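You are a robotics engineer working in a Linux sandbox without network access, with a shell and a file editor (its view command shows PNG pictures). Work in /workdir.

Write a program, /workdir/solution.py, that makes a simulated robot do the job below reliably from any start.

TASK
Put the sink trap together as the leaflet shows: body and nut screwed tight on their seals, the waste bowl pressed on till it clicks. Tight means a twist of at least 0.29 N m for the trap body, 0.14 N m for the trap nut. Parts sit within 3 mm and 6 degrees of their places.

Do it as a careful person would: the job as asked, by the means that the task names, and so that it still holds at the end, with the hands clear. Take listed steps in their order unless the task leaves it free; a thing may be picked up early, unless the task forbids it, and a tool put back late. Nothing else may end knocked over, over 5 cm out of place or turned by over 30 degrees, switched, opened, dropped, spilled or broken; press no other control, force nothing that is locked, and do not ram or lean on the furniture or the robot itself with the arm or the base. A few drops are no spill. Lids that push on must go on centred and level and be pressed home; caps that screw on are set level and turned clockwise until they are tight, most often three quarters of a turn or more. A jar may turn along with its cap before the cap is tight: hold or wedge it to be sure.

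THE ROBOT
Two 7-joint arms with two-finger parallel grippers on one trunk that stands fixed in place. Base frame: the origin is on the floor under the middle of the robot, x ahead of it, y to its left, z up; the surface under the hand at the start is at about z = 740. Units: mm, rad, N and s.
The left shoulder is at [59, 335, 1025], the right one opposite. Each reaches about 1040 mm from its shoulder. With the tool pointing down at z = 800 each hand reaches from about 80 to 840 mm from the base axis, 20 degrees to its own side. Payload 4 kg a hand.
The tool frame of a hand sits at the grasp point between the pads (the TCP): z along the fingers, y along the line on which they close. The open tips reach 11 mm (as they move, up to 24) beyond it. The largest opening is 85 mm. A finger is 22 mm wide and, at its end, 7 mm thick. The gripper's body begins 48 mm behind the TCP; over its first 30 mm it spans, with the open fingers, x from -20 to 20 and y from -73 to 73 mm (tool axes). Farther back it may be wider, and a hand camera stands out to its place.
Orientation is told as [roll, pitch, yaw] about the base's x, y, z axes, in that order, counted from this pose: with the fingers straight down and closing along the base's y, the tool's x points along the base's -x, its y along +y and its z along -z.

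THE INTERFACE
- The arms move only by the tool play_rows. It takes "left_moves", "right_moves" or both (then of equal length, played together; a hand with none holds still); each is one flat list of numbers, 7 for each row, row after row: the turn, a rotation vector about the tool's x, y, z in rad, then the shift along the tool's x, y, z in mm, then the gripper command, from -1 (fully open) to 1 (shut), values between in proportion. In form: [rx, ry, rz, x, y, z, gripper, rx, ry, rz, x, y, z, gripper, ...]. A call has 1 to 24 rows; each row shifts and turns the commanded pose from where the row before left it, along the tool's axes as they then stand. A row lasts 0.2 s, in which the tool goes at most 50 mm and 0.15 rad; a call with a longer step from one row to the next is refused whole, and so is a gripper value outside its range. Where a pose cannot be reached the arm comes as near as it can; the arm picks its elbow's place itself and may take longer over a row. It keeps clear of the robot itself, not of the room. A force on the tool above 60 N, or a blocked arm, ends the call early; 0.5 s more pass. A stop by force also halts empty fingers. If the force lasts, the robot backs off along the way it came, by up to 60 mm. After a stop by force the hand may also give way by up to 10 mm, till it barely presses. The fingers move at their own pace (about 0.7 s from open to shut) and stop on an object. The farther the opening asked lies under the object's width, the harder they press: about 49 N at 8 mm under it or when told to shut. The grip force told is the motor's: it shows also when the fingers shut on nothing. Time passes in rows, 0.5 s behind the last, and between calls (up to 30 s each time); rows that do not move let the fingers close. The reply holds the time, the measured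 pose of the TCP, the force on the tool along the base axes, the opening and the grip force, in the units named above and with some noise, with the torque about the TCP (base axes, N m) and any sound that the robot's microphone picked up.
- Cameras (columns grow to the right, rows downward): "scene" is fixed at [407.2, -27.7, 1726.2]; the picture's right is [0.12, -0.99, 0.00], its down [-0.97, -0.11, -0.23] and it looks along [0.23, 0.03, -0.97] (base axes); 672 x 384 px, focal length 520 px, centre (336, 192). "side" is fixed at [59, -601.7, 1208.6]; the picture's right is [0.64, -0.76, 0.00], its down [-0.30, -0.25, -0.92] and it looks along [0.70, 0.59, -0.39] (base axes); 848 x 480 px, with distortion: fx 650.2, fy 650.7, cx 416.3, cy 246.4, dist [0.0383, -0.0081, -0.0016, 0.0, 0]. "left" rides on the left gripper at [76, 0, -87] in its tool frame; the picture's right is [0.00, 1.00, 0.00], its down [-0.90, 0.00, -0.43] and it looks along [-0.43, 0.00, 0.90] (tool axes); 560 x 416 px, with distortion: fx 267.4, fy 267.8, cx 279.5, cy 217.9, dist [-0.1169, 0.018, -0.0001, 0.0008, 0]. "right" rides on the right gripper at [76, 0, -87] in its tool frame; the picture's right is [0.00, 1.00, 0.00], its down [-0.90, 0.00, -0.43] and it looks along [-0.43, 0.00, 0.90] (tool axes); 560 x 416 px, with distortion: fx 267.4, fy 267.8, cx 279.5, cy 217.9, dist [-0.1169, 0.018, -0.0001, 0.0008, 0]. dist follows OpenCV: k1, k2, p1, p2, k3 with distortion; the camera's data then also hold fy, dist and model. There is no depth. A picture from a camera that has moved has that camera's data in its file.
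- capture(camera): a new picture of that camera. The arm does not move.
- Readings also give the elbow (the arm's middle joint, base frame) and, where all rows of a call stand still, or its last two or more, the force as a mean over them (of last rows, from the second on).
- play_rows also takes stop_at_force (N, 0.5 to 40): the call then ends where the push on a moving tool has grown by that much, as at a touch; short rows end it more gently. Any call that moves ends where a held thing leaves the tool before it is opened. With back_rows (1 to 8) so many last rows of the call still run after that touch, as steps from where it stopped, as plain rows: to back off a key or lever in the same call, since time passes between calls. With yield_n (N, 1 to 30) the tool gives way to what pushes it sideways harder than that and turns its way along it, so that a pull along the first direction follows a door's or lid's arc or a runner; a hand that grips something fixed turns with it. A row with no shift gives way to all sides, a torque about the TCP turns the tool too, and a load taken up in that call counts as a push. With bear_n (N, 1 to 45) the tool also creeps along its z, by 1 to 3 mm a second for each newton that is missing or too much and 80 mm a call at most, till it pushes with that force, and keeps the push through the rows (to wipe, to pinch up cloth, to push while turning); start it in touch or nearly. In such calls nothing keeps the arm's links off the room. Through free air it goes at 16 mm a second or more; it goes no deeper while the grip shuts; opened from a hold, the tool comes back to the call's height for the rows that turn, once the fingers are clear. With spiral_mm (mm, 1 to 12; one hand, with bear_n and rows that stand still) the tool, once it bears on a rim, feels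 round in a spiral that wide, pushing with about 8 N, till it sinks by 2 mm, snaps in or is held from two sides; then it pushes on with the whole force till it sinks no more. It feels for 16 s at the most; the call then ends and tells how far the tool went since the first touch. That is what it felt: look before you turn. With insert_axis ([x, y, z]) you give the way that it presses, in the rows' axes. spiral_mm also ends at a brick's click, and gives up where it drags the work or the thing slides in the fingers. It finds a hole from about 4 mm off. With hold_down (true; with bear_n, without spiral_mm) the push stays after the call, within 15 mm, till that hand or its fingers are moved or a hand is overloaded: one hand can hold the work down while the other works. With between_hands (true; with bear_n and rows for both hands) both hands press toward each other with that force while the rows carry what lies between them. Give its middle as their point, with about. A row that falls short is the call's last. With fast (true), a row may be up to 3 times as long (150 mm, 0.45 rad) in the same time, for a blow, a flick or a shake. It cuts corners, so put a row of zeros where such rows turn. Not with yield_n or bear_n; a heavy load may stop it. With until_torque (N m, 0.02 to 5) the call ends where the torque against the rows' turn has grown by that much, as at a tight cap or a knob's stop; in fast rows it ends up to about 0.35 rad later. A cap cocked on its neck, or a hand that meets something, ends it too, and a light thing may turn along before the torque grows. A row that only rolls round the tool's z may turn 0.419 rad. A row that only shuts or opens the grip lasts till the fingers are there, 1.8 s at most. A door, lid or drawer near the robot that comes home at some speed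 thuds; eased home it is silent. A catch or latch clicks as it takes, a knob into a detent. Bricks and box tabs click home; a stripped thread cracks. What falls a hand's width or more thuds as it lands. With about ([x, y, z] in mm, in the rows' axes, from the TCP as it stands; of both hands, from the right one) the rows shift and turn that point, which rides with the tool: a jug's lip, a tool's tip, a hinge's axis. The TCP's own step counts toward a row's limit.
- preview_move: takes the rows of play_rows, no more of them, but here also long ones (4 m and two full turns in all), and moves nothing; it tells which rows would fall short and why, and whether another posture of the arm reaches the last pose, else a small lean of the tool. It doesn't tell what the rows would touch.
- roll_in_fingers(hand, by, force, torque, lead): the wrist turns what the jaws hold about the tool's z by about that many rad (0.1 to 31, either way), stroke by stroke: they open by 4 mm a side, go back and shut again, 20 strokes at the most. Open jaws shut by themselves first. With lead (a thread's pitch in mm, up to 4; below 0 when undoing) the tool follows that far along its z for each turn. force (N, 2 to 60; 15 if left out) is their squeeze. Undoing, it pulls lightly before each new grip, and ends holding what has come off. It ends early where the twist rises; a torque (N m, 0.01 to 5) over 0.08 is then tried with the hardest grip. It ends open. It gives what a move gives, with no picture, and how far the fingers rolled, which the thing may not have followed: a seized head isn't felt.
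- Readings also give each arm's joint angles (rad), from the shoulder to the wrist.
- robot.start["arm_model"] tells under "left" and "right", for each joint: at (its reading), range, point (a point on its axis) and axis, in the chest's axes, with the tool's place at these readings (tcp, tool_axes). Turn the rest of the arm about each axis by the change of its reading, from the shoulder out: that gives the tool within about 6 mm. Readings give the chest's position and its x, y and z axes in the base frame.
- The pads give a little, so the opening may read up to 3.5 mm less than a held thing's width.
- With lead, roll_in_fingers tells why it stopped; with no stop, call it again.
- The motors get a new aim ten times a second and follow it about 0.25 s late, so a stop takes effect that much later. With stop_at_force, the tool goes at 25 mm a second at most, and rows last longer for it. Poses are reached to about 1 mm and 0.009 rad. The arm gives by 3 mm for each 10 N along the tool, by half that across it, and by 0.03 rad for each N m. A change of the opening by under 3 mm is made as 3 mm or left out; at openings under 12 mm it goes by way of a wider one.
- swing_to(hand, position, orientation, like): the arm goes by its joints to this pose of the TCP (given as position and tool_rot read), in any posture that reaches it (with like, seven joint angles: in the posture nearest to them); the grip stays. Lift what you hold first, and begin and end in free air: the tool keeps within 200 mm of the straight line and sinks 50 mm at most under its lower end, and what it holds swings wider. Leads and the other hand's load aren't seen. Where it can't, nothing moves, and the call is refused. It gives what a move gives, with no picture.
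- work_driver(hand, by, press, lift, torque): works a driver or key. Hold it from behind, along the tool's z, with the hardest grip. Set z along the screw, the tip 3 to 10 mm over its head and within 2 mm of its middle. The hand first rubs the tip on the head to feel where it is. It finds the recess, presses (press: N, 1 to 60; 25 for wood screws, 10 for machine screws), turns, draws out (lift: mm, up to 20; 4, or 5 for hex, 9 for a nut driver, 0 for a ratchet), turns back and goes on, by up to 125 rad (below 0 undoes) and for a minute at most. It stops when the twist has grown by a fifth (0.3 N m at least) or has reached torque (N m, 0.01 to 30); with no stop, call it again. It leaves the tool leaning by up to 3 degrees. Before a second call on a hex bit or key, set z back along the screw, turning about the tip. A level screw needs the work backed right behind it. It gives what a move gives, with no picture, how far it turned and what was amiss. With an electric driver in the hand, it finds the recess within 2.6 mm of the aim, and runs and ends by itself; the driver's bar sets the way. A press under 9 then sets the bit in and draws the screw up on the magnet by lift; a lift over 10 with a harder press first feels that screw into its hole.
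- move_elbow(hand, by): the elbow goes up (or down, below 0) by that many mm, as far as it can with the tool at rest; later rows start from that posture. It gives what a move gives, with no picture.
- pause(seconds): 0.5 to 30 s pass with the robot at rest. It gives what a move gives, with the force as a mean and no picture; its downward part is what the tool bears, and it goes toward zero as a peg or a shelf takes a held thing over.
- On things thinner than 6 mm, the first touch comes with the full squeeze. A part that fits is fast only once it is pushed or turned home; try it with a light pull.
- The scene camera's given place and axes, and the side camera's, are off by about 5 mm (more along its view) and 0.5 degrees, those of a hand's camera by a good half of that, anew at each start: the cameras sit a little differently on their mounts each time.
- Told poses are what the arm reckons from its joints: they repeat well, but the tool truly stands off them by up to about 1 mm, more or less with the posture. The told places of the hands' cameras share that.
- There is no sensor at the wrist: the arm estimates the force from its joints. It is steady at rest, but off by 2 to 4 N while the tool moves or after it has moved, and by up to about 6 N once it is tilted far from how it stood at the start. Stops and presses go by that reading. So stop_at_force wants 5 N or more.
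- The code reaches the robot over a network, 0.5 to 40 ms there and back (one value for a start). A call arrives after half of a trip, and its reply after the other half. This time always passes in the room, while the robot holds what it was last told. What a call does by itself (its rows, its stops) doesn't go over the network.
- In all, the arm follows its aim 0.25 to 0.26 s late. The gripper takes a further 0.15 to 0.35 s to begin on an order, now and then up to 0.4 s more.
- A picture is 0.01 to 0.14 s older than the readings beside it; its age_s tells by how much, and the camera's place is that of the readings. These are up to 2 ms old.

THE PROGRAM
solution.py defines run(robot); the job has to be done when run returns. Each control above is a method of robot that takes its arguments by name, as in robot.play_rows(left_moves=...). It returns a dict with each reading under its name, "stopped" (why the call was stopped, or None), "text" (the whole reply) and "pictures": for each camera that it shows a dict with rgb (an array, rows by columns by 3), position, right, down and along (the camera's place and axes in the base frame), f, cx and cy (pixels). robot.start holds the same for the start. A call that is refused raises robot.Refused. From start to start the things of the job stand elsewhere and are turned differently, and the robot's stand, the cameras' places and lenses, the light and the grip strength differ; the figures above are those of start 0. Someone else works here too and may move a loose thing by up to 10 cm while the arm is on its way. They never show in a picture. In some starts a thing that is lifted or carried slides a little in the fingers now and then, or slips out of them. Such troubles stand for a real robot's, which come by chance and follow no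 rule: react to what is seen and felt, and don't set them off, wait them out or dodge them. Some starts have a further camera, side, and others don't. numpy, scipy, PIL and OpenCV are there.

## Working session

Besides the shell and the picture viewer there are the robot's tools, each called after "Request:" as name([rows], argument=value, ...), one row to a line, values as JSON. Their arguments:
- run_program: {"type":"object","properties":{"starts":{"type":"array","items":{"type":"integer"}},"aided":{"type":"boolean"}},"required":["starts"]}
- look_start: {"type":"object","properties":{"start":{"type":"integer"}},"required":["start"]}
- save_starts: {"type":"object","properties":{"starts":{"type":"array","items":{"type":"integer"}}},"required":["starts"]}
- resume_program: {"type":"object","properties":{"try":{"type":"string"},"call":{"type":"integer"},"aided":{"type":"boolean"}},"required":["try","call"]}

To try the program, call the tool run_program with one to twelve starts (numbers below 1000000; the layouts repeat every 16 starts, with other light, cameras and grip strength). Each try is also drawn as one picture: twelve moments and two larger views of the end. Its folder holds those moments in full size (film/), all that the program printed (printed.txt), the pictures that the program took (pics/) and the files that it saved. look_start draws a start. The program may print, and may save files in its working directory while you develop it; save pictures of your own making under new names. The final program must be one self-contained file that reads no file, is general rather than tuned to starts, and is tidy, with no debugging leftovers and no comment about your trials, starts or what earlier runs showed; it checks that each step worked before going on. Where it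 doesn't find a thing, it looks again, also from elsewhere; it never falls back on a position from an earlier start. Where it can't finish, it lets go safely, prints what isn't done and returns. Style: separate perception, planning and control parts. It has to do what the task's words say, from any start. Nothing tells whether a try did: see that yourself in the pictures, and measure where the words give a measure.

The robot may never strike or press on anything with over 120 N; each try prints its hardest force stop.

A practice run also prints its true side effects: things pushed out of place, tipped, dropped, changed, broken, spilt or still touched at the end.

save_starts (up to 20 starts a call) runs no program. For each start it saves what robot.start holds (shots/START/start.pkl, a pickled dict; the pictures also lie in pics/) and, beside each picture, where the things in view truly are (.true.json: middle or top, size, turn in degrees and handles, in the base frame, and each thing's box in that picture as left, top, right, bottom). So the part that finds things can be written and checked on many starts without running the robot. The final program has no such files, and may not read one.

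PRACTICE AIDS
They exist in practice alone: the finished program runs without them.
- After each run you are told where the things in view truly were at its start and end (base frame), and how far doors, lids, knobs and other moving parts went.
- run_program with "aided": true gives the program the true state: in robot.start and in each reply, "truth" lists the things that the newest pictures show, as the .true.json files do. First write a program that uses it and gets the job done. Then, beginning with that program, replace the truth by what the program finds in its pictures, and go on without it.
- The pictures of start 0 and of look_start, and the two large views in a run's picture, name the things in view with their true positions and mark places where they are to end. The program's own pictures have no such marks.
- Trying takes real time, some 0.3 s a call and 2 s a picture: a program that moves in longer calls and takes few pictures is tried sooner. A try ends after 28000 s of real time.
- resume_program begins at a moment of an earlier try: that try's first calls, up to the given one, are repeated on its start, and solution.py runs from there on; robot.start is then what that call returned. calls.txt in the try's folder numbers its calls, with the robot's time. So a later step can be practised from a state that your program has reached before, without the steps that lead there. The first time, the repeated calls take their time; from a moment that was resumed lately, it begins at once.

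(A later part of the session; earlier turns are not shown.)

```bash
cd /workdir; cat src/40_control.py src/35_find.py
```

```text
# ======================================================================================
# Control
# ======================================================================================

OPEN = 85.0
SHUT = 0.0
MAX_ROWS = 24
ROW_TURN = 0.14
GIVE = 0.3
WRIST = 340.0
WRIST_RANGE = (300.0, 742.0)


class Trouble(Exception):
    """A step went otherwise than planned; it has to be taken up again from what is then seen."""


class Lost(Trouble):
    """The part that a hand was holding is no longer in its fingers."""


class Misfit(Trouble):
    """A part sits wrongly on the trap, so that it has to be taken off and set on anew."""


class Displaced(Trouble):
    """The trap does not stand where it stood."""


class Rig:
    """The robot's interface, with its latest readings and the sounds that it has heard."""

    def __init__(self, robot):
        self.robot, self.readings, self.sounds = robot, robot.start, []
        self.left, self.right = Arm(self, "left"), Arm(self, "right")
        self.arms = (self.left, self.right)

    def call(self, control, **arguments):
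        try:
            reply = getattr(self.robot, control)(**arguments)
        except self.robot.Refused as refusal:
            raise Trouble(f"{control} was refused: {refusal}") from None
        if "left_position" in reply:
            self.readings = reply
        self.sounds += re.findall(r"heard: (.*)", reply.get("text", ""))
        return reply

    def heard_click(self):
        return any("snap" in sound or "click" in sound for sound in self.sounds)

    def other(self, arm):
        return self.right if arm is self.left else self.left


class Arm:
    """One arm, its gripper and its camera."""

    def __init__(self, rig, side):
        self.rig, self.side = rig, side
        self.sign = 1.0 if side == "left" else -1.0
        self.shoulder = np.array([59.0, 335.0 * self.sign, 1025.0])
        self.aim = self.pose
        self.opening = min(self.gap, OPEN) if self.reading("grip_force") < 5 else SHUT
        self.mounting = None
        self.load = self.grasp = None

    def reading(self, name):
        return np.array(self.rig.readings[f"{self.side}_{name}"], float)

    @property
    def pose(self):
        R = Rotation.from_euler("xyz", self.reading("tool_rot")).as_matrix()
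        return Pose(self.reading("position"), R @ FINGERS_DOWN)

    @property
    def gap(self):
        return float(self.reading("finger_gap"))

    @property
    def gripper(self):
        return Gripper(self.pose, min(self.gap, OPEN))

    @property
    def fingertips(self):
        """The height of the fingertips."""
        return self.pose.advanced(fingertip_reach(min(self.gap, OPEN))).p[2]

    @property
    def held(self):
        return self.load.carried_by(self.pose)

    @property
    def points_down(self):
        return self.pose.axis[2] < -0.6

    def yaw_of(self, pose):
        """A downward pose's yaw, counted within the range that this wrist can roll through."""
        middle = 2.35 * self.sign
        return middle + wrap(heading_of(pose.R[:, 1]) - np.pi / 2 - middle)

    def reaches(self, pose):
        return WRIST_RANGE[0] < np.linalg.norm(pose.advanced(-WRIST).p - self.shoulder) < WRIST_RANGE[1]

    def within_reach(self, pose, spare=0.0):
        """A pose, drawn level toward the shoulder until it is in reach with something to spare."""
        wrist = pose.advanced(-WRIST).p - self.shoulder
        excess = np.linalg.norm(wrist[:2]) + spare - np.sqrt(WRIST_RANGE[1] ** 2 - wrist[2] ** 2)
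        return pose.shifted(-max(excess, 0.0) * level(heading_of(wrist)))

    def can_pass(self, *goals):
        """Whether the arm, from its present posture, would get through these poses."""
        poses = [self.aim]
        for goal in goals:
            poses += [self.between(poses[-1], goal, 0.5), goal]
        steps = [a.inverse() @ b for a, b in zip(poses, poses[1:])]
        return "fall short" not in self.rig.call("preview_move", **self._rows(steps))["text"]

    def look(self, slack=0.1):
        picture = self.rig.call("capture", camera=self.side)["pictures"][self.side]
        hands = [arm.gripper for arm in self.rig.arms]
        if self.mounting is None:
            return View(picture, hands)
        return View(picture, hands, slack).remounted(self.mounting)

    def _rows(self, steps):
        command = 1 - 2 * self.opening / OPEN
        return {f"{self.side}_moves": [float(v) for step in steps for v in (*rotvec_of(step.R), *step.p, command)]}

    def play(self, steps, **options):
        """Play steps, each a pose in the frame of the one before. Returns why it stopped, if it did."""
        reply = self.rig.call("play_rows", **self._rows(steps), **options)
        for step in steps:
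            self.aim = self.aim @ step
        self._trim_aim(fully=bool(reply["stopped"]) or "bear_n" in options)
        if "left the tool" in (reply["stopped"] or "") and self.load:
            raise Lost(f"the {self.load.part.name} slipped out of the fingers")
        if "out of reach" in reply["text"]:
            self.aim = self.pose
            raise Trouble(f"the {self.side} hand does not reach where it should")
        return reply["stopped"]

    def _trim_aim(self, fully):
        """Draw the reckoned aim toward the measured pose, which takes out steady errors."""
        error = self.pose.inverse() @ self.aim
        kept = 0.0 if fully else 0.6 if np.linalg.norm(error.p) < 2 else 0.1
        self.aim = self.pose @ Pose(kept * error.p, turn(kept * rotvec_of(error.R)))

    def turning(self, start, goal):
        """The turn from one pose to another: a yaw within the wrist's range, and the rest in tool axes."""
        downward = max(start.axis[2], goal.axis[2]) < -0.6
        yaw = self.yaw_of(goal) - self.yaw_of(start) if downward else 0.0
        return yaw, rotvec_of(start.R.T @ turn(-yaw * UP) @ goal.R)

    def between(self, start, goal, share):
        """The pose at a share of the straight way from one pose to another."""
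        yaw, rest = self.turning(start, goal)
        return Pose(start.p + share * (goal.p - start.p), turn(share * yaw * UP) @ start.R @ turn(share * rest))

    def line(self, start, goal, speed, eased=True):
        """Steps along a straight line, at up to speed mm a row."""
        yaw, rest = self.turning(start, goal)
        length = np.linalg.norm(goal.p - start.p)
        count = max(length / speed, (abs(yaw) + np.linalg.norm(rest)) / ROW_TURN)
        count = max(1, int(np.ceil(max(np.pi / 2 * count, np.sqrt(length / speed) * 3) if eased else count)))
        shares = np.linspace(0, 1, count + 1)
        if eased:
            shares = (1 - np.cos(np.pi * shares)) / 2
        poses = [self.between(start, goal, share) for share in shares]
        return [a.inverse() @ b for a, b in zip(poses, poses[1:])]

    def move(self, *goals, speed=45.0):
        """Go through free air by way of these poses, as far as they are in reach."""
        goals = [self.within_reach(goal) for goal in goals]
        steps = [step for a, b in zip((self.aim, *goals), goals) for step in self.line(a, b, speed)]
        for batch in np.array_split(np.arange(len(steps)), np.ceil(len(steps) / MAX_ROWS)):
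            stopped = self.play([steps[i] for i in batch])
            if stopped:
                raise Trouble(f"the {self.side} arm was stopped: {stopped}")

    def settle(self, goal, tolerance=0.4, speed=20.0):
        """Go to a pose and correct what is left across the tool's axis."""
        for attempt in range(7):
            self.move(goal.advanced(-0.9 * (attempt % 2)), speed=speed)
            if np.linalg.norm(goal.to_local(self.pose.p)[:2]) < tolerance:
                break

    def feel(self, goal, force=7.0, speed=5.0):
        """Go slowly toward a pose. Returns whether something was touched on the way."""
        speed = max(speed, np.linalg.norm(goal.p - self.aim.p) / (MAX_ROWS - 0.1))
        return bool(self.play(self.line(self.aim, goal, speed, eased=False), stop_at_force=force))

    def bear(self, force, rows=8, roll=0.0, **options):
        """Push along the tool with this force, rolling clockwise meanwhile."""
        self.play([Pose(R=turn(roll / rows * UP))] * rows, bear_n=force, **options)

    def back_off(self, distance):
        """Draw straight back along the tool, which also ends a push."""
        goal = self.within_reach(self.aim.advanced(-distance))
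        for _ in range(5):
            push = -self.reading("wrist_force") @ self.pose.axis
            self.play(self.line(self.aim, goal.advanced(-GIVE * push if push > 8 else 0.0), speed=20.0))
            self.aim = self.pose
            if goal.to_local(self.aim.p)[2] < 2.5:
                return
        raise Trouble(f"the {self.side} hand does not come free")

    def roll(self, angle, per_row=0.35, **options):
        """Roll clockwise about the tool's axis."""
        count = max(1, int(np.ceil(abs(angle) / per_row)))
        return self.play([Pose(R=turn(angle / count * UP))] * count, **options)

    def roll_to(self, yaw, per_row=0.35):
        if abs(self.yaw_of(self.aim) - yaw) > 0.02:
            self.roll(self.yaw_of(self.aim) - yaw, per_row)

    def spin_to(self, yaw):
        """Roll by the last joint alone, so that the rest of the arm keeps its posture."""
        posture = self.reading("joint angles")
        posture[6] -= self.sign * (yaw - self.yaw_of(self.pose))
        self.swing(pointing_down(self.aim.p, yaw), posture)

    def grip(self, opening):
        """Drive the jaws to an opening and return the opening reached."""
        self.opening = float(np.clip(opening, SHUT, OPEN))
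        self.play([Pose()])
        return self.gap

    def open_to(self, opening):
        if abs(self.gap - opening) > 2.5:
            self.grip(opening)

    def screw(self, by, lead, torque):
        """Turn what lies between the jaws, stroke by stroke. Returns whether the twist rose."""
        reply = self.rig.call("roll_in_fingers", hand=self.side, by=by, force=20, lead=lead, torque=torque)
        self.aim, self.opening = self.pose, min(self.gap, OPEN)
        return bool(reply["stopped"])

    def twist(self):
        """The torque on the hand about the upright, at rest."""
        return float(self.reading("wrist_torque")[2])

    def swing(self, goal, posture):
        """Go by the joints to a pose, in the posture nearest to the given one."""
        orientation = Rotation.from_matrix(goal.R @ FINGERS_DOWN).as_euler("xyz")
        self.rig.call("swing_to", hand=self.side, position=goal.p.tolist(), orientation=orientation.tolist(),
                      like=list(posture))
        self.aim = self.pose
        if np.linalg.norm(self.aim.p - goal.p) > 15:
            raise Trouble(f"the {self.side} arm did not get to its place")


# ======================================================================================
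# Perception: finding and measuring parts
# ======================================================================================

Sighting = namedtuple("Sighting", "placed score")
NO_SHIFT = np.zeros((1, 3))


def spun(placed, angle):
    return Placed(placed.part, placed.pose.turned(angle * placed.pose.axis))


def nudged(placed, x, frame):
    """The part shifted by x[:3] and tipped by x[3:5] in a frame, and spun by x[5] about its axis."""
    pose = spun(placed, x[5]).pose.turned(frame.R @ [x[3], x[4], 0.0], frame.p)
    return Placed(placed.part, pose.shifted(frame.R @ x[:3]))


def spin_freedom(part):
    return 0.2 if part.has_spout else 1e-4


def rate(views, placed, others):
    """A sighting of a placed part, scored by its edges and its tone."""
    edges = support(views, placed, others)
    return Sighting(placed, edges * ramp(tone_match(views, placed, others), 0.15, 0.55))


def fit(views, things, sigma, others=(), reaches=(4, 3, 2, 2)):
    """Sightings of the parts that things(x) places, with x and the cameras' places fitted."""
    count = len(sigma)

    def cameras(x):
        return [view.remounted([*shift, 0, 0, 0]) for view, shift in zip(views, x[count:].reshape(-1, 3))]

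    def with_others(x):
        placed = things(x[:count])
        return [(one, [*others, *(rest for rest in placed if rest is not one)]) for one in placed]

    sigma = [*sigma, *np.repeat([view.slack for view in views], 3)]
    x = refine(lambda x: [(view, *thing) for view in cameras(x) for thing in with_others(x)], sigma, reaches)
    return [rate(cameras(x), *thing) for thing in with_others(x)]


def best_of(views, guesses, shifts, others=(), penalty=0.0):
    """The best fitting of several guesses at each of many shifts; later guesses pay a penalty each."""
    best, best_score = None, -np.inf
    for rank, guess in enumerate(guesses):
        scores = scan(views, guess, shifts, others) - penalty * rank
        if scores.max() > best_score:
            best, best_score = guess.shifted(shifts[np.argmax(scores)]), scores.max()
    return best


def with_spout_found(views, placed, others=()):
    if not placed.part.has_spout:
        return placed
    spout = Placed(Part("spout", "any", *spout_pieces(placed.part)), placed.pose)
    angles = np.linspace(-np.pi, np.pi, 60, endpoint=False)
    scores = [scan(views, spun(spout, angle), NO_SHIFT, others)[0] for angle in angles]
    return spun(placed, angles[np.argmax(scores)])


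def spout_pieces(part):
    """The piece that carries the spout and the spout, which is all that shows how the part is turned."""
    index = next(i for i, (_, pose) in enumerate(part.pieces) if pose.tilt > 1)
    return part.pieces[0][0], part.pieces[max(index - 1, 1):index + 1]


def measure(views, guess, others=(), lift=3.0):
    """Fit a resting part: free on its support and within about lift of its height."""
    frame = Pose(guess.pose.p)
    sigma = [4, 4, lift, 1e-4, 1e-4, spin_freedom(guess.part)]
    return fit(views, lambda x: [nudged(guess, x, frame)], sigma, others)[0]


def find_near(views, guess, others=(), reach=15.0, lift=3.0, turned=True):
    """A sighting of a resting part within reach of a guess; unless turned, it points about as guessed."""
    rough = best_of(views, [guess], grid([reach, 0, 0], [0, reach, 0], step=1.5), others)
    return measure(views, with_spout_found(views, rough, others) if turned else rough, others, lift)


def find_leaning(views, guess, others=()):
    """A sighting of a part near a guess that may be off in its tilt, or be end for end."""
    shifts = grid([6, 0, 0], [0, 6, 0], [0, 0, 6], step=2.0) + 2 * UP
    starts = [guess] if guess.part in SEALS else [guess, guess.turned(np.pi * guess.pose.R[:, 0])]
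    sightings = []
    for start in starts:
        tipped = [start.turned(start.pose.R @ level(k * np.pi / 4) * tilt) for tilt in (0.12, 0.3) for k in range(8)]
        rough = with_spout_found(views, best_of(views, [start, *tipped], shifts, others, penalty=0.001), others)
        frame, sigma = Pose(rough.middle, rough.pose.R), [3, 3, 3, 0.08, 0.08, spin_freedom(guess.part)]
        sightings += fit(views, lambda x: [nudged(rough, x, frame)], sigma, others)
    return max(sightings, key=lambda sighting: sighting.score)


def overlaps(part, middles, others):
    """Which of these middles would put the part inside one of the others; a seal may lie anywhere."""
    inside = np.zeros(len(middles), bool)
    for other in () if part in SEALS else others:
        inside |= np.linalg.norm((middles - other.middle)[:, :2], axis=1) < 0.8 * other.part.radius + 0.5 * part.radius
    return inside


def peaks_in_cell(views, models, shifts, others):
    """For each placed model, its best score over the shifts and the model so shifted."""
    part, peaks = models[0].part, []
    shifts = shifts[~overlaps(part, models[0].middle + shifts, others)]
    for model in models if len(shifts) else ():
        probes = model.skin[::max(1, len(part.skin) // 30)] + shifts[:, None]
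        tones = np.mean([sample(view.likeness(part.tone), view.project(probes)).mean(axis=(1, 2)) for view in views], 0)
        likely = tones > 0.3
        if likely.any():
            blur = 1.5 if len(models) < 3 else 2.2
            scores = scan(views, model, shifts[likely], blur=blur, stride=2) * ramp(tones[likely], 0.1, 0.6)
            peaks.append((scores.max(), model.shifted(shifts[likely][np.argmax(scores)]), views))
    return peaks


def search(views, models, bounds, others=(), keep=6, cell=20.0):
    """Sightings, best first, of a part that rests like one of the models within bounds (x0, x1, y0, y1)."""
    shifts, peaks = grid([cell, 0, 0], [0, cell, 0], step=2.0), []
    for x in np.arange(bounds[0] + cell, bounds[1] + cell, 2 * cell):
        for y in np.arange(bounds[2] + cell, bounds[3] + cell, 2 * cell):
            here = [model.shifted([x, y, 0]) for model in models]
            probes = here[0].skin[::max(1, len(here[0].part.skin) // 30)]
            seeing = [view for view in views if view.shows(probes, others).mean() > 0.6]
            seeing = sorted(seeing, key=lambda view: np.linalg.norm(view.camera.p - here[0].middle))[:2]
            peaks += peaks_in_cell(seeing, here, shifts, others) if seeing else []
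    chosen, sightings = [], []
    for _, placed, seeing in sorted(peaks, key=lambda peak: -peak[0]):
        if len(chosen) < keep and not any(alike(placed, earlier) for earlier in chosen):
            chosen.append(placed)
            sightings.append(sharpen(seeing, placed, others))
    return sorted(sightings, key=lambda sighting: -sighting.score)


def alike(a, b):
    return np.linalg.norm(a.middle - b.middle) < 14 and abs(a.pose.axis @ b.pose.axis) > 0.85


def sharpen(views, rough, others):
    """A sighting from a rough find; it counts for less the more of it other things hide."""
    if rough.pose.tilt < 0.1:
        sighting = measure(views, with_spout_found(views, rough, others), others)
    else:
        sighting = find_leaning(views, rough, others)
    free = np.mean([view.shows(sighting.placed.skin, others).mean() for view in views])
    return Sighting(sighting.placed, sighting.score * ramp(free, 0.1, 0.7))


def rough_in_hand(views, held, tool, others=()):
    """Where a held part roughly is, given that it may have slid or swung between the pads."""
    pads = tool.advanced(10.0)
    guesses = [nudged(held, [0, 0, 0, 0, swing, 0], pads) for swing in (0, 0.08, -0.08, 0.18, -0.18, 0.3, -0.3)]
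    shifts = grid(6 * tool.R[:, 0], 8 * tool.axis, step=1.0) + 5 * tool.axis
    return best_of(views, guesses, shifts, others, penalty=0.008)


def in_hand_freedom(part):
    """How far a part may be off in the tool's axes; the pads keep only tall walls from rolling."""
    return [2.0, 0.6, 2.0, 0.04 if part in (*SEALS, STRAINER) else 0.008, 0.04, spin_freedom(part)]


def find_trap_and_load(views, trap, held, tool):
    """Sightings of the trap and of the part held over it, from one fit so that they agree."""
    trap, pads = best_of(views, [trap], grid([8, 0, 0], [0, 8, 0], step=1.0), [held]), tool.advanced(10.0)
    sigma = [3, 3, 0.4, 1e-4, 1e-4, spin_freedom(trap.part)] + in_hand_freedom(held.part)

    def fitted_from(start):
        return fit(views, lambda x: [nudged(trap, x[:6], Pose(trap.pose.p)), nudged(start, x[6:], pads)], sigma)

    stayed, slid = fitted_from(held), fitted_from(rough_in_hand(views, held, tool, [trap]))
    return slid if slid[1].score > stayed[1].score + 0.03 else stayed


def find_trap_and_rider(views, trap, part, askew=False):
    """Sightings of the trap and of a part that sits on it: on its axis, or else askew.

    The part counts as absent if the trap's edges that it ought to hide show better than its own.
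    """
    trap = best_of(views, [trap], grid([8, 0, 0], [0, 8, 0], step=1.0))
    seated = Placed(part, trap.pose.raised(SEAT[part]))
    guesses, shifts = [seated], np.outer(np.arange(-1.0, trap.part.height - SEAT[part] + 6), UP)
    if askew or part in SEALS:
        guesses += [seated.turned(tilt * level(k * np.pi / 4)) for tilt in (0.1, 0.2, 0.34) for k in range(8)]
    if askew:
        shifts = (shifts[::2, None] + grid([8, 0, 0], [0, 8, 0], step=2.0)).reshape(-1, 3)
    rider = best_of(views, guesses, shifts, [trap], penalty=0.001)
    rider = with_spout_found(views, rider, [trap])
    play, lean = (1.5, 0.08) if askew or part in SEALS else (0.5, 0.02)
    sigma = [3, 3, 0.4, 1e-4, 1e-4, spin_freedom(trap.part), play, play, 3, lean, lean, spin_freedom(part)]

    def things(x):
        return [nudged(trap, x[:6], Pose(trap.pose.p)), nudged(rider, x[6:] + [*x[:3], 0, 0, 0], Pose(rider.middle))]

    trap_seen, rider_seen = fit(views, things, sigma)
    absent = support(views, trap_seen.placed, behind=rider_seen.placed) > rider_seen.score
    return trap_seen, Sighting(rider_seen.placed, 0.0) if absent else rider_seen


def calibrate(views, cup):
    """How a hand's camera sits on its mount, from its views of the standing cup from several sides.

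    The shift is first solved from where each view alone puts the cup, then all is fitted together.
    """
    shifts = grid([14, 0, 0], [0, 14, 0], [0, 0, 12], step=1.2)
    apparent = np.ravel([measure([view], best_of([view], [cup], shifts)).placed.pose.p - cup.pose.p for view in views])
    effects = np.vstack([np.hstack([-view.camera.R, np.eye(3)[:, :2]]) for view in views])
    rough = np.linalg.lstsq(effects, apparent, rcond=None)[0]
    start = np.concatenate([rough[:3], np.zeros(3), rough[3:], apparent - effects @ rough])

    def scene(change):
        x = start + change
        return [(view.remounted(x[:6]), cup.shifted([x[6], x[7], 0] + shift), ())
                for view, shift in zip(views, x[8:].reshape(-1, 3))]

    change = refine(scene, [2.5] * 3 + [0.005] * 3 + [3.0] * 2 + [0.3] * 3 * len(views), (5, 4, 3, 2, 2))
    return (start + change)[:6], min(support([view], placed) for view, placed, _ in scene(change))
```

```bash
cd /workdir; cat src/20_models.py src/38_bench.py
```

```text
# ======================================================================================
# Models of the parts and the hands
# ======================================================================================

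TABLE = 740.0
TRAY_FLOOR = TABLE + 4.0
TRAY_RAILS = TABLE + 12.0

Contour = namedtuple("Contour", "points tangents outward weights")


class Lathe:
    """A solid of revolution about z, given by its anticlockwise (radius, height) outline."""

    SPACING = 3.0
    CELL = 0.25

    def __init__(self, outline, bands=(), creases=True):
        self.outline = np.array(outline, float)
        self.radius, self.height = self.outline.max(axis=0)
        self.bands, self.creases = bands, creases
        sides = unit(np.roll(self.outline, -1, axis=0) - self.outline)
        self.normals = np.column_stack([sides[:, 1], -sides[:, 0]])
        size = np.ceil(self.outline.max(axis=0) / self.CELL).astype(int) + 3
        self.section = np.zeros(size[::-1], np.uint8)
        corners = np.round(self.outline / self.CELL + [0, 1]).astype(np.int32)
        cv2.fillPoly(self.section, [corners], 1)
        self.section = cv2.erode(self.section, np.ones((5, 5), np.uint8))

    def contains(self, points):
        rows, cols = self.section.shape
        col = np.hypot(points[..., 0], points[..., 1]) / self.CELL + 0.5
        row = points[..., 2] / self.CELL + 1.5
        return self.section[np.clip(row, 0, rows - 1).astype(int), np.minimum(col, cols - 1).astype(int)] > 0

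    def _circle(self, r, z):
        angles = np.linspace(0, 2 * np.pi, max(12, int(2 * np.pi * r / self.SPACING)), endpoint=False)
        radial = np.column_stack([np.cos(angles), np.sin(angles), 0 * angles])
        return r * radial + z * UP, radial

    def contour(self, eye):
        """Rims and wall outlines that face the eye, as a list of contours."""
        found = []
        for i, (r, z) in enumerate(self.outline):
            before, after = self.normals[i - 1], self.normals[i]
            bend = before[0] * after[1] - before[1] * after[0]
            if r > 0 and bend > 0.05:
                points, radial = self._circle(r, z)
                fronts = sum(np.sum((n[0] * radial + n[1] * UP) * (eye - points), axis=1) > 0
                             for n in (before, after))
                weights = np.choose(fronts, [0.0, 1.0, 0.4 * (self.creases and bend > 0.8)])
                corner = before + after
                found.append(Contour(points, np.cross(UP, radial), corner[0] * radial + corner[1] * UP, weights))
            found += self._wall(i, eye)
        for r, z in self.bands:
            points, radial = self._circle(r, z)
            facing = np.sum(radial * unit(eye - points), axis=1) > 0.1
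            found.append(Contour(points, np.cross(UP, radial), radial, 0.7 * facing))
        return found

    def _wall(self, i, eye):
        """The two lines along which the eye grazes side i of the outline."""
        a, b, n = self.outline[i], self.outline[(i + 1) % len(self.outline)], self.normals[i]
        if n[0] < 0.3 or a[0] == 0:
            return []
        cosine = (n[0] * a[0] + n[1] * (a[1] - eye[2])) / (n[0] * max(np.hypot(*eye[:2]), 1e-6))
        count = int(np.linalg.norm(b - a) / self.SPACING)
        if abs(cosine) > 0.95 or count == 0:
            return []
        rz = a + np.outer((np.arange(count) + 0.5) / count, b - a)
        lines = []
        for side in (-1, 1):
            radial = level(heading_of(eye) + side * np.arccos(cosine))
            along = unit((b - a)[0] * radial + (b - a)[1] * UP)
            lines.append(Contour(np.outer(rz[:, 0], radial) + np.outer(rz[:, 1], UP), np.tile(along, (count, 1)),
                                 np.tile(n[0] * radial + n[1] * UP, (count, 1)), np.ones(count)))
        return lines

    def skin(self, spacing):
        """Points spread over the surface."""
        points = []
        for a, b in zip(self.outline, np.roll(self.outline, -1, axis=0)):
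            count = max(1, int(np.linalg.norm(b - a) / spacing))
            for share in (np.arange(count) + 0.5) / count:
                r, z = a + share * (b - a)
                if r > 0:
                    points.append(self._circle(r, z)[0][::int(spacing / self.SPACING)])
        return np.concatenate(points)


class Part:
    """A part of the trap. Its frame has the origin in the middle of its foot and z up its axis."""

    def __init__(self, name, tone, main, extras=()):
        self.name, self.tone = name, tone
        self.pieces = [(main, Pose()), *extras]
        self.has_spout = any(pose.tilt > 1 for _, pose in self.pieces)
        self.radius = main.radius
        self.height = max(pose.p[2] + lathe.height for lathe, pose in self.pieces if pose.tilt < 1)
        self.skin = np.concatenate([pose.to_world(lathe.skin(6.0)) for lathe, pose in self.pieces])
        self.middle = self.height / 2 * UP
        self.reach = np.linalg.norm(self.skin - self.middle, axis=1).max() + 3

    def contains(self, points):
        return np.any([lathe.contains(pose.to_local(points)) for lathe, pose in self.pieces], axis=0)

    def contour(self, eye):
        """The edges that face an eye, both in the part's frame."""
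        found = [Contour(pose.to_world(c.points), c.tangents @ pose.R.T, c.outward @ pose.R.T, c.weights)
                 for lathe, pose in self.pieces for c in lathe.contour(pose.to_local(eye))]
        whole = Contour(*map(np.concatenate, zip(*found)))
        return select(whole, whole.weights > 0)


def select(record, keep):
    return type(record)(*(field[keep] for field in record))


CUP = Part("trap cup", "white", Lathe(
    [(0, 0), (28.6, 0), (29.4, 3), (29.4, 31), (28.9, 36.2), (24.4, 36.2), (24.1, 53.7), (20.8, 54), (20.8, 3),
     (0, 3)]))
CUP_SEAL = Part("cup seal", "red", Lathe([(25.3, 0.4), (28.9, 0.3), (29, 4.7), (25.1, 4.4)], creases=False))
BODY = Part("trap body", "white", Lathe(
    [(25, 0), (29.1, 0), (29.3, 15), (26, 15), (26.2, 56.2), (20, 56.2), (19.6, 73.6), (16.6, 73.5), (16.5, 15),
     (25, 15)]),
    extras=[(Lathe([(13, 0), (16, 0), (16, 34), (13, 34)]), Pose([22, 0, 38], turn([0, np.pi / 2, 0])))])
PIPE = Part("dip pipe", "grey", Lathe([(13, 0), (16, 0), (16, 99.6), (12.9, 99.8)], bands=[(16, 85), (16, 91)]))
PIPE_SEAL = Part("pipe seal", "blue", Lathe([(16.4, 0.5), (19.7, 0.3), (19.8, 5.6), (16.3, 5.4)], creases=False))
NUT = Part("trap nut", "white", Lathe([(21, 0), (25.1, 0), (25.1, 21.1), (16.4, 21.8), (16.6, 19.1), (21, 19.1)]))
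BOWL = Part("waste bowl", "black", Lathe(
    [(16.4, 0), (19.4, 0), (19.5, 20), (26, 24.7), (26, 37.2), (28.7, 37.2), (28.8, 41.8), (23, 41.5), (23, 26),
     (13, 19), (13, 16), (16.4, 16)]))
STRAINER = Part("waste strainer", "steel", Lathe(
    [(0, 0), (21, 0), (22, 14.8), (29.4, 14.8), (29.4, 16.3), (21.2, 17), (20, 3), (0, 3)]))
STOPPER = Part("waste stopper", "steel", Lathe(
    [(0, 0), (18.8, 0), (18.4, 9.8), (6.5, 12), (6.8, 29.8), (5.3, 31.8), (0, 31.8)]))
PARTS = [CUP, CUP_SEAL, BODY, PIPE, PIPE_SEAL, NUT, BOWL, STRAINER, STOPPER]
SEALS = (CUP_SEAL, PIPE_SEAL)

# Height of each part's foot above the table in the finished trap.
SEAT = {CUP: 0.0, CUP_SEAL: 36.2, BODY: 41.0, PIPE: 71.0, PIPE_SEAL: 115.0, NUT: 103.2, BOWL: 155.0,
        STRAINER: 183.0, STOPPER: 186.0}
# The tilt at which a part lies on its side, and the tilt from which it safely rights itself.
SIDE_TILT = {CUP: 1.57, CUP_SEAL: 1.57, BODY: 1.64, PIPE: 1.57, PIPE_SEAL: 1.57, NUT: 1.57, BOWL: 1.33,
             STRAINER: 1.3, STOPPER: 2.11}
STEADY_TILT = {CUP: 0.4, CUP_SEAL: 1.2, BODY: 0.3, PIPE: 0.1, PIPE_SEAL: 1.2, NUT: 0.6, BOWL: 0.4,
               STRAINER: 0.7, STOPPER: 0.6}


@lru_cache(maxsize=None)
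def assembly(parts):
    """The first parts of the trap, put together, as one part."""
    pieces = [(lathe, pose.raised(SEAT[part])) for part in parts for lathe, pose in part.pieces]
    return Part("trap", "any", pieces[0][0], pieces[1:])


class Placed(namedtuple("Placed", "part pose")):
    """A part at a pose."""

    @property
    def middle(self):
        return self.pose.to_world(self.part.middle)

    @property
    def skin(self):
        return self.pose.to_world(self.part.skin)

    @property
    def bottom(self):
        """The height of the part's lowest point."""
        frames = [(lathe, self.pose @ pose) for lathe, pose in self.part.pieces]
        return min(frame.p[2] + np.min(lathe.outline @ [-np.sin(frame.tilt), np.cos(frame.tilt)])
                   for lathe, frame in frames)

    def shifted(self, by):
        return Placed(self.part, self.pose.shifted(by))

    def turned(self, rotvec):
        """Turned about its middle."""
        return Placed(self.part, self.pose.turned(rotvec, self.middle))

    def resting_on(self, point):
        """Shifted so that its middle is over a point, and its lowest point at that height."""
        return self.shifted(point - np.array([*self.middle[:2], self.bottom]))

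    def hides(self, points, eye):
        """Which of the points the part hides from the eye."""
        points, eye = self.pose.to_local(points), self.pose.to_local(eye)
        rays = unit(eye - points)
        nearest = np.sum((self.part.middle - points) * rays, axis=1)
        miss = np.linalg.norm(points + nearest[:, None] * rays - self.part.middle, axis=1)
        near = (miss < self.part.reach) & (nearest > -self.part.reach)
        steps = np.maximum(nearest[near, None] + np.arange(-self.part.reach, self.part.reach, 1.5), 0.0)
        hidden = np.zeros(len(points), bool)
        hidden[near] = self.part.contains(points[near, None] + steps[..., None] * rays[near, None]).any(axis=1)
        return hidden

    def clearance(self, points):
        """The distance from the cylinders round the part's pieces to the nearest of the points."""
        nearest = 1e9
        for lathe, pose in self.part.pieces:
            local = (self.pose @ pose).to_local(points)
            across = np.maximum(np.hypot(local[:, 0], local[:, 1]) - lathe.radius, 0)
            along = np.maximum(np.abs(local[:, 2] - lathe.height / 2) - lathe.height / 2, 0)
            nearest = np.hypot(across, along).min(initial=nearest)
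        return float(nearest)

    def seen_from(self, frame):
        return Placed(self.part, frame.inverse() @ self.pose)

    def carried_by(self, frame):
        return Placed(self.part, frame @ self.pose)


def rest_poses(part, floor, tumbled=False):
    """A part over the origin: standing on a floor, and if tumbled also lying or leaning every way."""
    turns = [np.eye(3)]
    if tumbled and part in SEALS:
        turns += [turn(tilt * level(k * np.pi / 8)) for tilt in (0.65, 1.0, 1.3, 1.56) for k in range(16)]
    elif tumbled:
        turns += [turn([0, np.pi, 0])]
        turns += [turn(k * np.pi / 12 * UP) @ turn([0, SIDE_TILT[part], 0]) @ turn(np.pi / 2 * UP) for k in range(24)]
    return [Placed(part, Pose(R=R)).resting_on(floor * UP) for R in turns]


def fingertip_reach(gap):
    """How far the fingertips stand beyond the grasp point at this opening."""
    return np.sqrt(57.5 ** 2 - (37 - (85 - gap) / 2) ** 2) - 33.0


class Gripper(namedtuple("Gripper", "pose gap")):
    """A hand at a pose, as boxes in its tool frame."""

    def boxes(self, with_camera=True):
        inner, tip = self.gap / 2, fingertip_reach(self.gap)
        finger = [((-11, inner, tip - 38), (11, inner + 7.5, tip)),
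                  ((-14, inner, tip - 62), (14, inner + 16, tip - 22)),
                  ((-18, inner, tip - 66), (18, inner + 32, tip - 38)),
                  ((-18, min(inner, 22) - 8, -92), (18, 75, min(tip - 52, -38)))]
        boxes = finger + [((x0, -y1, z0), (x1, -y0, z1)) for (x0, y0, z0), (x1, y1, z1) in finger]
        boxes += [((-22, -40, -105), (22, 40, -52)), ((-58, -40, -330), (40, 40, -82))]
        if with_camera:
            boxes += [((35, -20, -125), (100, 20, -75))]
        return np.array(boxes, float)

    @property
    def skin(self):
        shares = np.array(np.meshgrid(*[np.linspace(0, 1, 4)] * 3)).reshape(3, -1).T
        return self.pose.to_world(np.concatenate([low + shares * (high - low) for low, high in self.boxes()]))

    def hides(self, points, eye, margin=1.0):
        points, eye = self.pose.to_local(points), self.pose.to_local(eye)
        boxes = self.boxes(with_camera=np.linalg.norm(eye - [76, 0, -87]) > 20)
        rays = (eye - points)[:, None] + 1e-9
        a = (boxes[:, 0] - margin - points[:, None]) / rays
        b = (boxes[:, 1] + margin - points[:, None]) / rays
        enter, leave = np.minimum(a, b).max(axis=2), np.maximum(a, b).min(axis=2)
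        return ((enter < leave) & (leave > 0) & (enter < 1)).any(axis=1)

    def clearance(self, points):
        """The distance from the hand to the nearest of the points."""
        points, boxes = self.pose.to_local(points)[:, None], self.boxes()
        outside = np.maximum(np.maximum(boxes[:, 0] - points, points - boxes[:, 1]), 0)
        return float(np.sqrt(np.sum(outside ** 2, axis=2).min(initial=1e9)))


# ======================================================================================
# Perception: what is known about the bench
# ======================================================================================

WORK_SPOT = np.array([420.0, 0.0, TABLE])
SEARCH_ORDER = (CUP_SEAL, PIPE_SEAL, NUT, BODY, CUP, BOWL, PIPE, STRAINER, STOPPER)
TRAYS_BOUNDS = (340.0, 860.0, -520.0, 520.0)
TABLE_BOUNDS = (200.0, 920.0, -620.0, 620.0)
FOUND = 0.45
FOLLOWED = 0.35


def ways_to_rest(part, tumbled=False):
    low = (TABLE + TRAY_FLOOR) / 2
    return rest_poses(part, low, tumbled) + (rest_poses(part, TRAY_RAILS) if part in SEALS else [])


def bounds_round(place, reach):
    return place[0] - reach, place[0] + reach, place[1] - reach, place[1] + reach


def stood_up(placed):
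    return Placed(placed.part, upright(*placed.pose.p, heading_of(placed.pose.R[:, 0])))


class Bench:
    """The trap as far as it stands, the loose parts' poses, and where mislaid parts were last."""

    def __init__(self):
        self.base, self.fitted = Pose(WORK_SPOT), ()
        self.loose, self.mislaid = {}, {}

    @property
    def trap(self):
        return Placed(assembly(self.fitted), self.base)

    @property
    def top(self):
        """The height of the trap's top."""
        return TABLE + self.trap.part.height

    @property
    def trap_astray(self):
        return np.linalg.norm(self.base.p - WORK_SPOT) > 30

    def things(self, without=None):
        loose = [placed for part, placed in self.loose.items() if part is not without]
        return loose + ([self.trap] if self.fitted else [])

    def seat_of(self, part, above=0.0):
        return Placed(part, self.base.raised(SEAT[part] + above))

    def off_axis(self, placed):
        return np.linalg.norm((placed.middle - self.base.p)[:2])

    def over_trap(self, placed):
        return bool(self.fitted) and self.off_axis(placed) < 25

    def on_trap(self, part):
        """Whether a part that is not yet fitted was last known to be on the trap."""
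        return part in self.loose and self.over_trap(self.loose[part])

    def note(self, placed):
        self.loose[placed.part] = placed
        self.mislaid.pop(placed.part, None)

    def note_trap(self, pose):
        base = upright(*pose.p[:2], TABLE, heading_of(pose.R[:, 0]))
        for part in list(filter(self.on_trap, self.loose)):
            self.loose[part] = self.loose[part].shifted(base.p - self.base.p)
        self.base = base

    def mislay(self, part):
        """Forget how a part lies and keep only its place."""
        if part in self.loose:
            self.mislaid[part] = self.loose.pop(part).middle

    def add(self, part):
        self.loose.pop(part, None)
        if part not in self.fitted:
            self.fitted += (part,)

    def take_stock(self, views):
        """Note the standing parts that the pictures show and that are not yet known."""
        for part in (part for part in SEARCH_ORDER if part not in self.loose):
            sightings = search(views, ways_to_rest(part), TRAYS_BOUNDS, self.things())
            if sightings and sightings[0].score > FOUND:
                self.note(sightings[0].placed)

    def candidates(self, views, part, bounds):
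        """Sightings, best first, of a part that may lie any way."""
        return search(views, ways_to_rest(part, tumbled=True), bounds, self.things(part))

    def identify(self, views, part, place):
        """Find how a part lies from several close pictures round a place. Returns whether it is there."""
        others = self.things(part)
        sightings = [find_leaning(views, rough.placed, others)
                     for rough in self.candidates(views, part, bounds_round(place, 120))[:2]]
        if not sightings or max(sighting.score for sighting in sightings) < FOUND:
            return False
        placed = max(sightings, key=lambda sighting: sighting.score).placed
        if placed.pose.tilt < 0.08:
            placed = measure(views, stood_up(placed), others).placed
        self.note(placed if self.fitted else placed.resting_on(Pose(placed.middle).at_height(TABLE).p))
        return True

    def locate(self, view, part, reach):
        """Measure a loose part that rests as it did, near its last place. Returns whether it is there."""
        others, known = self.things(part), self.loose[part]
        standing = known.pose.tilt < 0.02
        placed, score = find_near([view], known, others, reach, lift=3.0 if standing else 0.3, turned=standing)
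        if score < FOUND:
            return False
        if standing and view.slack > 1:
            placed = Placed(part, placed.pose.at_height(TABLE))
        elif standing:
            on_rails = part in SEALS or known.bottom > TRAY_RAILS - 2
            floors = (TABLE, TRAY_FLOOR, TRAY_RAILS) if on_rails else (TABLE, TRAY_FLOOR)
            drop, ray = min((z - placed.pose.p[2] for z in floors), key=abs), placed.middle - view.camera.p
            placed = measure([view], placed.shifted(ray * drop / ray[2]), others, lift=0.3).placed
        self.note(placed)
        return True

    def locate_trap(self, views):
        """Look for the trap well round its last place. Returns whether it was found."""
        model = Placed(self.trap.part, Pose(TABLE * UP, self.base.R))
        others = [placed for part, placed in self.loose.items() if not self.on_trap(part)]
        sightings = search(views, [model], bounds_round(self.base.p, 120), others)
        if not sightings or sightings[0].score < FOUND:
            return False
        self.note_trap(sightings[0].placed.pose)
        return True
```

```bash
cd /workdir; cat dev/hook.py dev/build.py dev/mkstate.py dev/pics.py dev/sf.py; cat src/10_geometry.py
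```

```text
# ------------------------------------------------------------------ development only
import pickle, time, traceback
np.set_printoptions(suppress=True, linewidth=220, precision=1)
class DEV:
    truth = {}; n = 0; job = None; rig = None; fresh = set(); start_at = None; state = None; stop_after = STOP_AFTER; pics = 0; depth = 0
def log(*a): open('log.txt', 'a').write(' '.join(map(str, a)) + '\n')
_print = print
def print(*a, **k): _print(*a, **k); log(_t() if DEV.rig else '', '>>>', *a)
def _t(): return f"[{DEV.n:3d} {DEV.rig.readings['t']:6.1f}]"
_call = Rig.call
def call(self, control, **kw):
    DEV.rig = self; DEV.n += 1
    reply = _call(self, control, **kw)
    for t in reply.get('truth') or []: DEV.truth[t['name']] = t
    extra = ' | '.join(l for l in reply.get('text', '').split('\n') if l and not l.startswith(('t:', 'left_', 'right_', 'chest', 'stopped', 'left joints', 'right joints', 'truth', 'picture')))
    if control == 'preview_move':
        if 'fall short' in reply['text']: log(_t(), '   preview', reply['text'][:150].replace('\n', ' '))
    elif control != 'capture':
        h = kw.get('hand') or ('left' if 'left_moves' in kw else 'right')
        opts = {k: v for k, v in kw.items() if not k.endswith('moves') and k not in ('hand', 'position', 'orientation', 'like')}
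        line = f"{_t()} {control[:4]} {h[0]} n{len(kw.get(h + '_moves', [])) // 7} {opts or ''} {reply[h + '_position']} {reply[h + '_tool_rot']} F{reply[h + '_wrist_force']} T{reply[h + '_wrist_torque'][2]} g{reply[h + '_finger_gap']} {(reply['stopped'] or '')[:110]} {extra[:160]}"
        open('moves.txt', 'a').write(line + ' j' + str(reply[h + '_joint angles']) + '\n')
        if 'heard' in extra or (reply['stopped'] and 'as much as was asked' not in reply['stopped']): log('   !', line)
    return reply
Rig.call = call
_look = Arm.look
def look(self, slack=0.1):
    v = _look(self, slack); DEV.pics += 1; v.tag = f'{DEV.n:03d}{self.side[0]}'
    pickle.dump(dict(rgb=cv2.imencode('.png', np.clip(v.raw, 0, 255).astype(np.uint8))[1], camera=(v.camera.p, v.camera.R), hands=[(g.pose.p, g.pose.R, g.gap) for g in v.hands], slack=v.slack, focal=v.focal, centre=v.centre, dist=v.distortion, truth=dict(DEV.truth)), open(f'v{v.tag}.pkl', 'wb'))
    return v
Arm.look = look
_vinit = View.__init__
def vinit(self, picture, *a, **k): _vinit(self, picture, *a, **k); self.raw = picture['rgb']
View.__init__ = vinit
def _err(pl):
    name = pl.part.name if pl.part.name != 'trap' else 'trap cup'
    t = DEV.truth.get(name)
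    if not t: return ''
    c = np.array(t['centre'], float); mid = pl.middle if pl.part.name != 'trap' else pl.pose.p + [0, 0, 27]
    if name == 'trap body': mid = pl.pose.to_world([13.5, 0, 37])
    return f"err{mid - c} tt{t['tilt']}"
def _show(s): return f"{s.placed.part.name.split()[-1]} {s.score:.2f} {s.placed.pose.p} tilt{np.degrees(s.placed.pose.tilt):.1f}" + (f" sp{np.degrees(heading_of(s.placed.pose.R[:, 0])):.0f}" if s.placed.part.has_spout else '') + ' ' + _err(s.placed)
def _pl(p): return (p.part.name if p.part.name != 'trap' else [q.name for q in DEV.job.bench.fitted], p.pose.p, p.pose.R)
def _enc(x):
    if isinstance(x, Placed): return ('Placed', *_pl(x))
    if isinstance(x, Pose): return ('Pose', x.p, x.R)
    if isinstance(x, Part): return ('Part', x.name)
    if isinstance(x, (list, tuple)): return [_enc(q) for q in x]
    return x
def _wrap(name):
    f = globals()[name]
    def g(views, *a, **k):
        t0 = time.time(); DEV.depth += 1
        try: r = f(views, *a, **k)
        finally: DEV.depth -= 1
        if DEV.depth: return r
        S = [r] if isinstance(r, Sighting) else list(r)
        if name == 'search': S = S[:2]
        tags = [getattr(v, 'tag', '?') for v in views]
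        log(f"{_t()}   {name[-9:]} {','.join(tags)} {time.time() - t0:.1f}s: " + ' || '.join(_show(s) for s in S))
        pickle.dump((name, tags, [(_pl(s.placed), s.score) for s in S]), open('fits.pkl', 'ab'))
        pickle.dump((name, tags, _enc(a), {q: _enc(w) for q, w in k.items()}), open('args.pkl', 'ab'))
        return r
    globals()[name] = g
for _n in WRAPPED: _wrap(_n)
_cal = calibrate
def calibrate(views, cup):
    r = _cal(views, cup); log(_t(), '  calibrate', r[0][:3].round(2).tolist(), np.degrees(r[0][3:]).round(2).tolist(), round(r[1], 2)); return r
_jinit = Job.__init__
def jinit(self, robot):
    _jinit(self, robot); DEV.job = self; DEV.rig = self.rig
    for t in robot.start.get('truth') or []: DEV.truth[t['name']] = t
    if STATES:
        _, DEV.start_at, DEV.state = min(STATES, key=lambda s: abs(s[0] - robot.start['t']))
        if DEV.stop_after == 'same': DEV.stop_after = DEV.start_at
        st = pickle.loads(DEV.state); by = {p.name: p for p in PARTS}
        self.bench.loose = {by[n]: Placed(by[n], Pose(*q)) for n, q in st['loose'].items()}; self.bench.fitted = tuple(by[n] for n in st['fitted']); self.bench.base = Pose(*st['base'])
        for a, m in zip(self.rig.arms, st['mount']): a.mounting = m
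        self.vice = {None: None, 'left': self.left, 'right': self.right}[st['vice']]; DEV.n = st['n']
        self.bench.mislaid = {by[n]: q for n, q in st.get('mislaid', {}).items()}
        for k, v in st.get('extra', {}).items(): setattr(self, k, v)
Job.__init__ = jinit
_steps = Job.steps
def steps(self):
    out = []
    for s in _steps(self):
        def f(s=s):
            b = self.bench
            if not (DEV.state and not DEV.fresh): self.rig.call('pause', seconds=0.5)
            DEV.fresh.add(1)
            pickle.dump(dict(loose={p.name: (q.pose.p, q.pose.R) for p, q in b.loose.items()}, mislaid={p.name: q for p, q in b.mislaid.items()}, fitted=[p.name for p in b.fitted], base=(b.base.p, b.base.R), mount=[a.mounting for a in self.rig.arms], vice=self.vice and self.vice.side, n=DEV.n), open(f'state_{s.__name__}_{DEV.n}.pkl', 'wb'))
            log(f'{_t()} ===== {s.__name__}')
            try: s()
            except Trouble as t: log(_t(), 'TROUBLE', t); raise
            if s.__name__ == DEV.stop_after: raise SystemExit
        f.__name__ = s.__name__; f.__doc__ = s.__doc__; out.append(f)
    names = [f.__name__ for f in out]
    return out[names.index(DEV.start_at):] if DEV.start_at else out
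Job.steps = steps
_run = run
def run(robot):
    t0 = time.time()
    try: _run(robot)
    except SystemExit: pass
    except Exception: print(''.join(traceback.format_exc().splitlines(True)[-7:]))
    log('real', round(time.time() - t0), 'cpu', round(time.process_time()), 'pics', DEV.pics)
    for n in [p.name for p in PARTS]:
        t = DEV.truth.get(n)
        if t: log('  T', n, t['centre'], t['foot_top_z'], 'tilt', t['tilt'])
"""build.py [final] | [dev [state files] [stop=step|same|next] [extra.py]]"""
import sys, glob, os, re
src = ''.join(open(f).read() for f in sorted(glob.glob('/workdir/src/[0-9]*.py')))
args = sys.argv[1:]
if args and args[0] == 'dev':
    stop = next((a[5:] for a in args if a.startswith('stop=')), None); states = []
    for a in args:
        if a.endswith('.pkl'):
            step, n = re.match(r'state_(.*)_(\d+)\.pkl', os.path.basename(a)).groups()
            t = next(float(l[1:].split(']')[0].split()[1]) for l in open(os.path.dirname(a) + '/log.txt') if '=====' in l and int(l[1:].split()[0]) == int(n))
            states.append((t, step, open(a, 'rb').read()))
    wrapped = [n for n in re.findall(r'^def (find_\w+|search)\(views', src, re.M)]
    src += f"\nSTOP_AFTER = {stop!r}; STATES = {states!r}; WRAPPED = {wrapped!r}\n" + open('/workdir/dev/hook.py').read()
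    for a in args:
        if a.endswith('.py'): src += open(a).read()
open('/workdir/solution.py', 'w').write(src)
compile(src, 'solution.py', 'exec')
"""mkstate.py run call step nfitted [on] : a resume state for a run that had no dev hook (loose parts from the shots' truth)"""
import sys; A = sys.argv[1:]
exec(open('/workdir/dev/off.py').read())
run, call, step, nf = A[0], int(A[1]), A[2], int(A[3]); lay = int(run.split('start')[1]) % 16
truth = {}
for f in glob.glob(f'/workdir/shots/{lay}/pics/*.true.json'):
    d = json.load(open(f)); d = d if isinstance(d, list) else next(v for v in d.values() if isinstance(v, list))
    truth.update({t['name']: t for t in d})
loose = {p.name: (truth_pose(truth[p.name]).pose.p, truth_pose(truth[p.name]).pose.R) for p in PARTS[nf:]}
base = upright(*[float(a) for a in A[4].split(',')], TABLE, -np.pi / 2)
if 'on' in A: loose[PARTS[nf].name] = (base.p + (assembly(tuple(PARTS[:nf])).height - 2) * UP, np.eye(3))
M = mountings(run); t = next(float(l.split()[1]) for l in open(f'/workdir/runs/{run}/calls.txt') if l.split()[0] == str(call))
pickle.dump(dict(loose=loose, mislaid={}, fitted=[p.name for p in PARTS[:nf]], base=(base.p, base.R), mount=[M['left'], M['right']], vice=None, n=call), open(f'/workdir/runs/{run}/state_{step}_{call}.pkl', 'wb'))
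open(f'/workdir/runs/{run}/log.txt', 'a').write(f'[{call:3d} {t:6.1f}] ===== {step}\n'); print(t, M)
"""pics.py run n... : crops of the program's own pictures round the top of the trap"""
exec(open('/workdir/dev/vt.py').read())
def loadpic(run, n):
    f = glob.glob(f'/workdir/runs/{run}/pics/{int(n):03d}_*.png')[0]; d = json.load(open(f[:-4] + '.json'))
    d['rgb'] = cv2.imread(f)[:, :, ::-1].copy(); v = View(d); v.raw = d['rgb']; v.tag = os.path.basename(f)[:-4]; return v
if __name__ == '__main__':
    ims = []; z = 880; r = 60; cols = 6
    for a in sys.argv[1:]:
        if '_' in a: run = a; continue
        if a[0] == 'z': z = float(a[1:]); continue
        if a[0] == 'r': r = float(a[1:]); continue
        v = loadpic(run, a); c = v.project(np.array([420., 0, z]))
        ims.append(label(draw(v, [], box=(c[0] - r, c[1] - r, 2 * r, 2 * r), s=130 / r), run[-3:] + ' ' + v.tag))
    mosaic(ims, cols)
"""sf.py run call... : zoomed pictures (raw and with edges) of the last thing in the fit that ends with that call"""
exec(open('/workdir/dev/vt.py').read())
run = glob.glob('/workdir/runs/' + sys.argv[1])[0]; F = loadfits(run); ims = []
for a in sys.argv[2:]:
    n, tags, S = [f for f in F if any(int(t[:-1]) == int(a) for t in f[1])][-1]
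    P = [s.placed for s in S]
    for t in tags[:2]:
        v = loadv(f'{run}/v{t}.pkl'); c = v.project(P[-1].middle); r = max(np.abs(v.project(P[-1].skin) - c).max() + 15, 40)
        box = (c[0] - r, c[1] - r, 2 * r, 2 * r); s = 360 / (2 * r)
        ims += [label(draw(v, [], box=box, s=s), t), label(draw(v, P, box=box, s=s), ' '.join(f'{q.score:.2f}' for q in S))]
mosaic(ims, 4)


# ======================================================================================
# Geometry
# ======================================================================================

UP = np.array([0.0, 0.0, 1.0])
FINGERS_DOWN = np.diag([-1.0, 1.0, -1.0])


def unit(v):
    v = np.asarray(v, float)
    return v / np.maximum(np.linalg.norm(v, axis=-1, keepdims=True), 1e-9)


def wrap(angle, period=2 * np.pi):
    """The angle's equivalent that is nearest to zero."""
    return (angle + period / 2) % period - period / 2


def level(heading):
    """The level unit vector with this heading."""
    return np.array([np.cos(heading), np.sin(heading), 0.0])


def heading_of(v):
    return float(np.arctan2(v[1], v[0]))


def turn(rotvec):
    return cv2.Rodrigues(np.asarray(rotvec, float))[0]


def rotvec_of(R):
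    return Rotation.from_matrix(R).as_rotvec()


def angle_between(R, S):
    return float(np.linalg.norm(rotvec_of(R.T @ S)))


def turn_between(a, b):
    """The smallest turn that takes direction a to direction b."""
    axis = np.cross(a, b)
    if np.linalg.norm(axis) < 1e-9:
        axis = 1e-9 * np.cross(a, [0.6, 0.8, 0.0])
    return turn(unit(axis * 1e9) * np.arctan2(np.linalg.norm(axis), np.dot(a, b)))


class Pose:
    """A place p and an orientation R, whose columns are the frame's axes."""

    def __init__(self, p=(0, 0, 0), R=None):
        self.p = np.array(p, float)
        self.R = np.eye(3) if R is None else np.array(R, float)

    def __matmul__(self, other):
        return Pose(self.p + self.R @ other.p, self.R @ other.R)

    def inverse(self):
        return Pose(-self.R.T @ self.p, self.R.T)

    def to_world(self, points):
        return np.asarray(points, float) @ self.R.T + self.p

    def to_local(self, points):
        return (np.asarray(points, float) - self.p) @ self.R

    def shifted(self, by):
        return Pose(self.p + by, self.R)

    def raised(self, by):
        return self.shifted(by * UP)

    def at_height(self, z):
        return self.raised(z - self.p[2])

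    def advanced(self, by):
        return self.shifted(by * self.axis)

    def turned(self, rotvec, about=None):
        """Turned by a rotation vector in the outer frame's axes, about a point."""
        about = self.p if about is None else about
        R = turn(rotvec)
        return Pose(about + R @ (self.p - about), R @ self.R)

    @property
    def axis(self):
        return self.R[:, 2]

    @property
    def tilt(self):
        return float(np.arccos(np.clip(self.R[2, 2], -1, 1)))


def upright(x, y, z, yaw=0.0):
    return Pose([x, y, z], turn(yaw * UP))


def pointing_down(p, yaw=0.0, pitch=0.0):
    """A tool pose with the fingers down; a positive pitch lifts the hand's camera."""
    return Pose(p, turn(yaw * UP) @ turn([0, pitch, 0]) @ FINGERS_DOWN)


def pointing_sideways(p, heading, dip):
    """A tool pose along a heading, dipped below level, with the hand's camera on top."""
    z = np.cos(dip) * level(heading) - np.sin(dip) * UP
    x = np.sin(dip) * level(heading) + np.cos(dip) * UP
    return Pose(p, np.column_stack([x, np.cross(z, x), z]))
```

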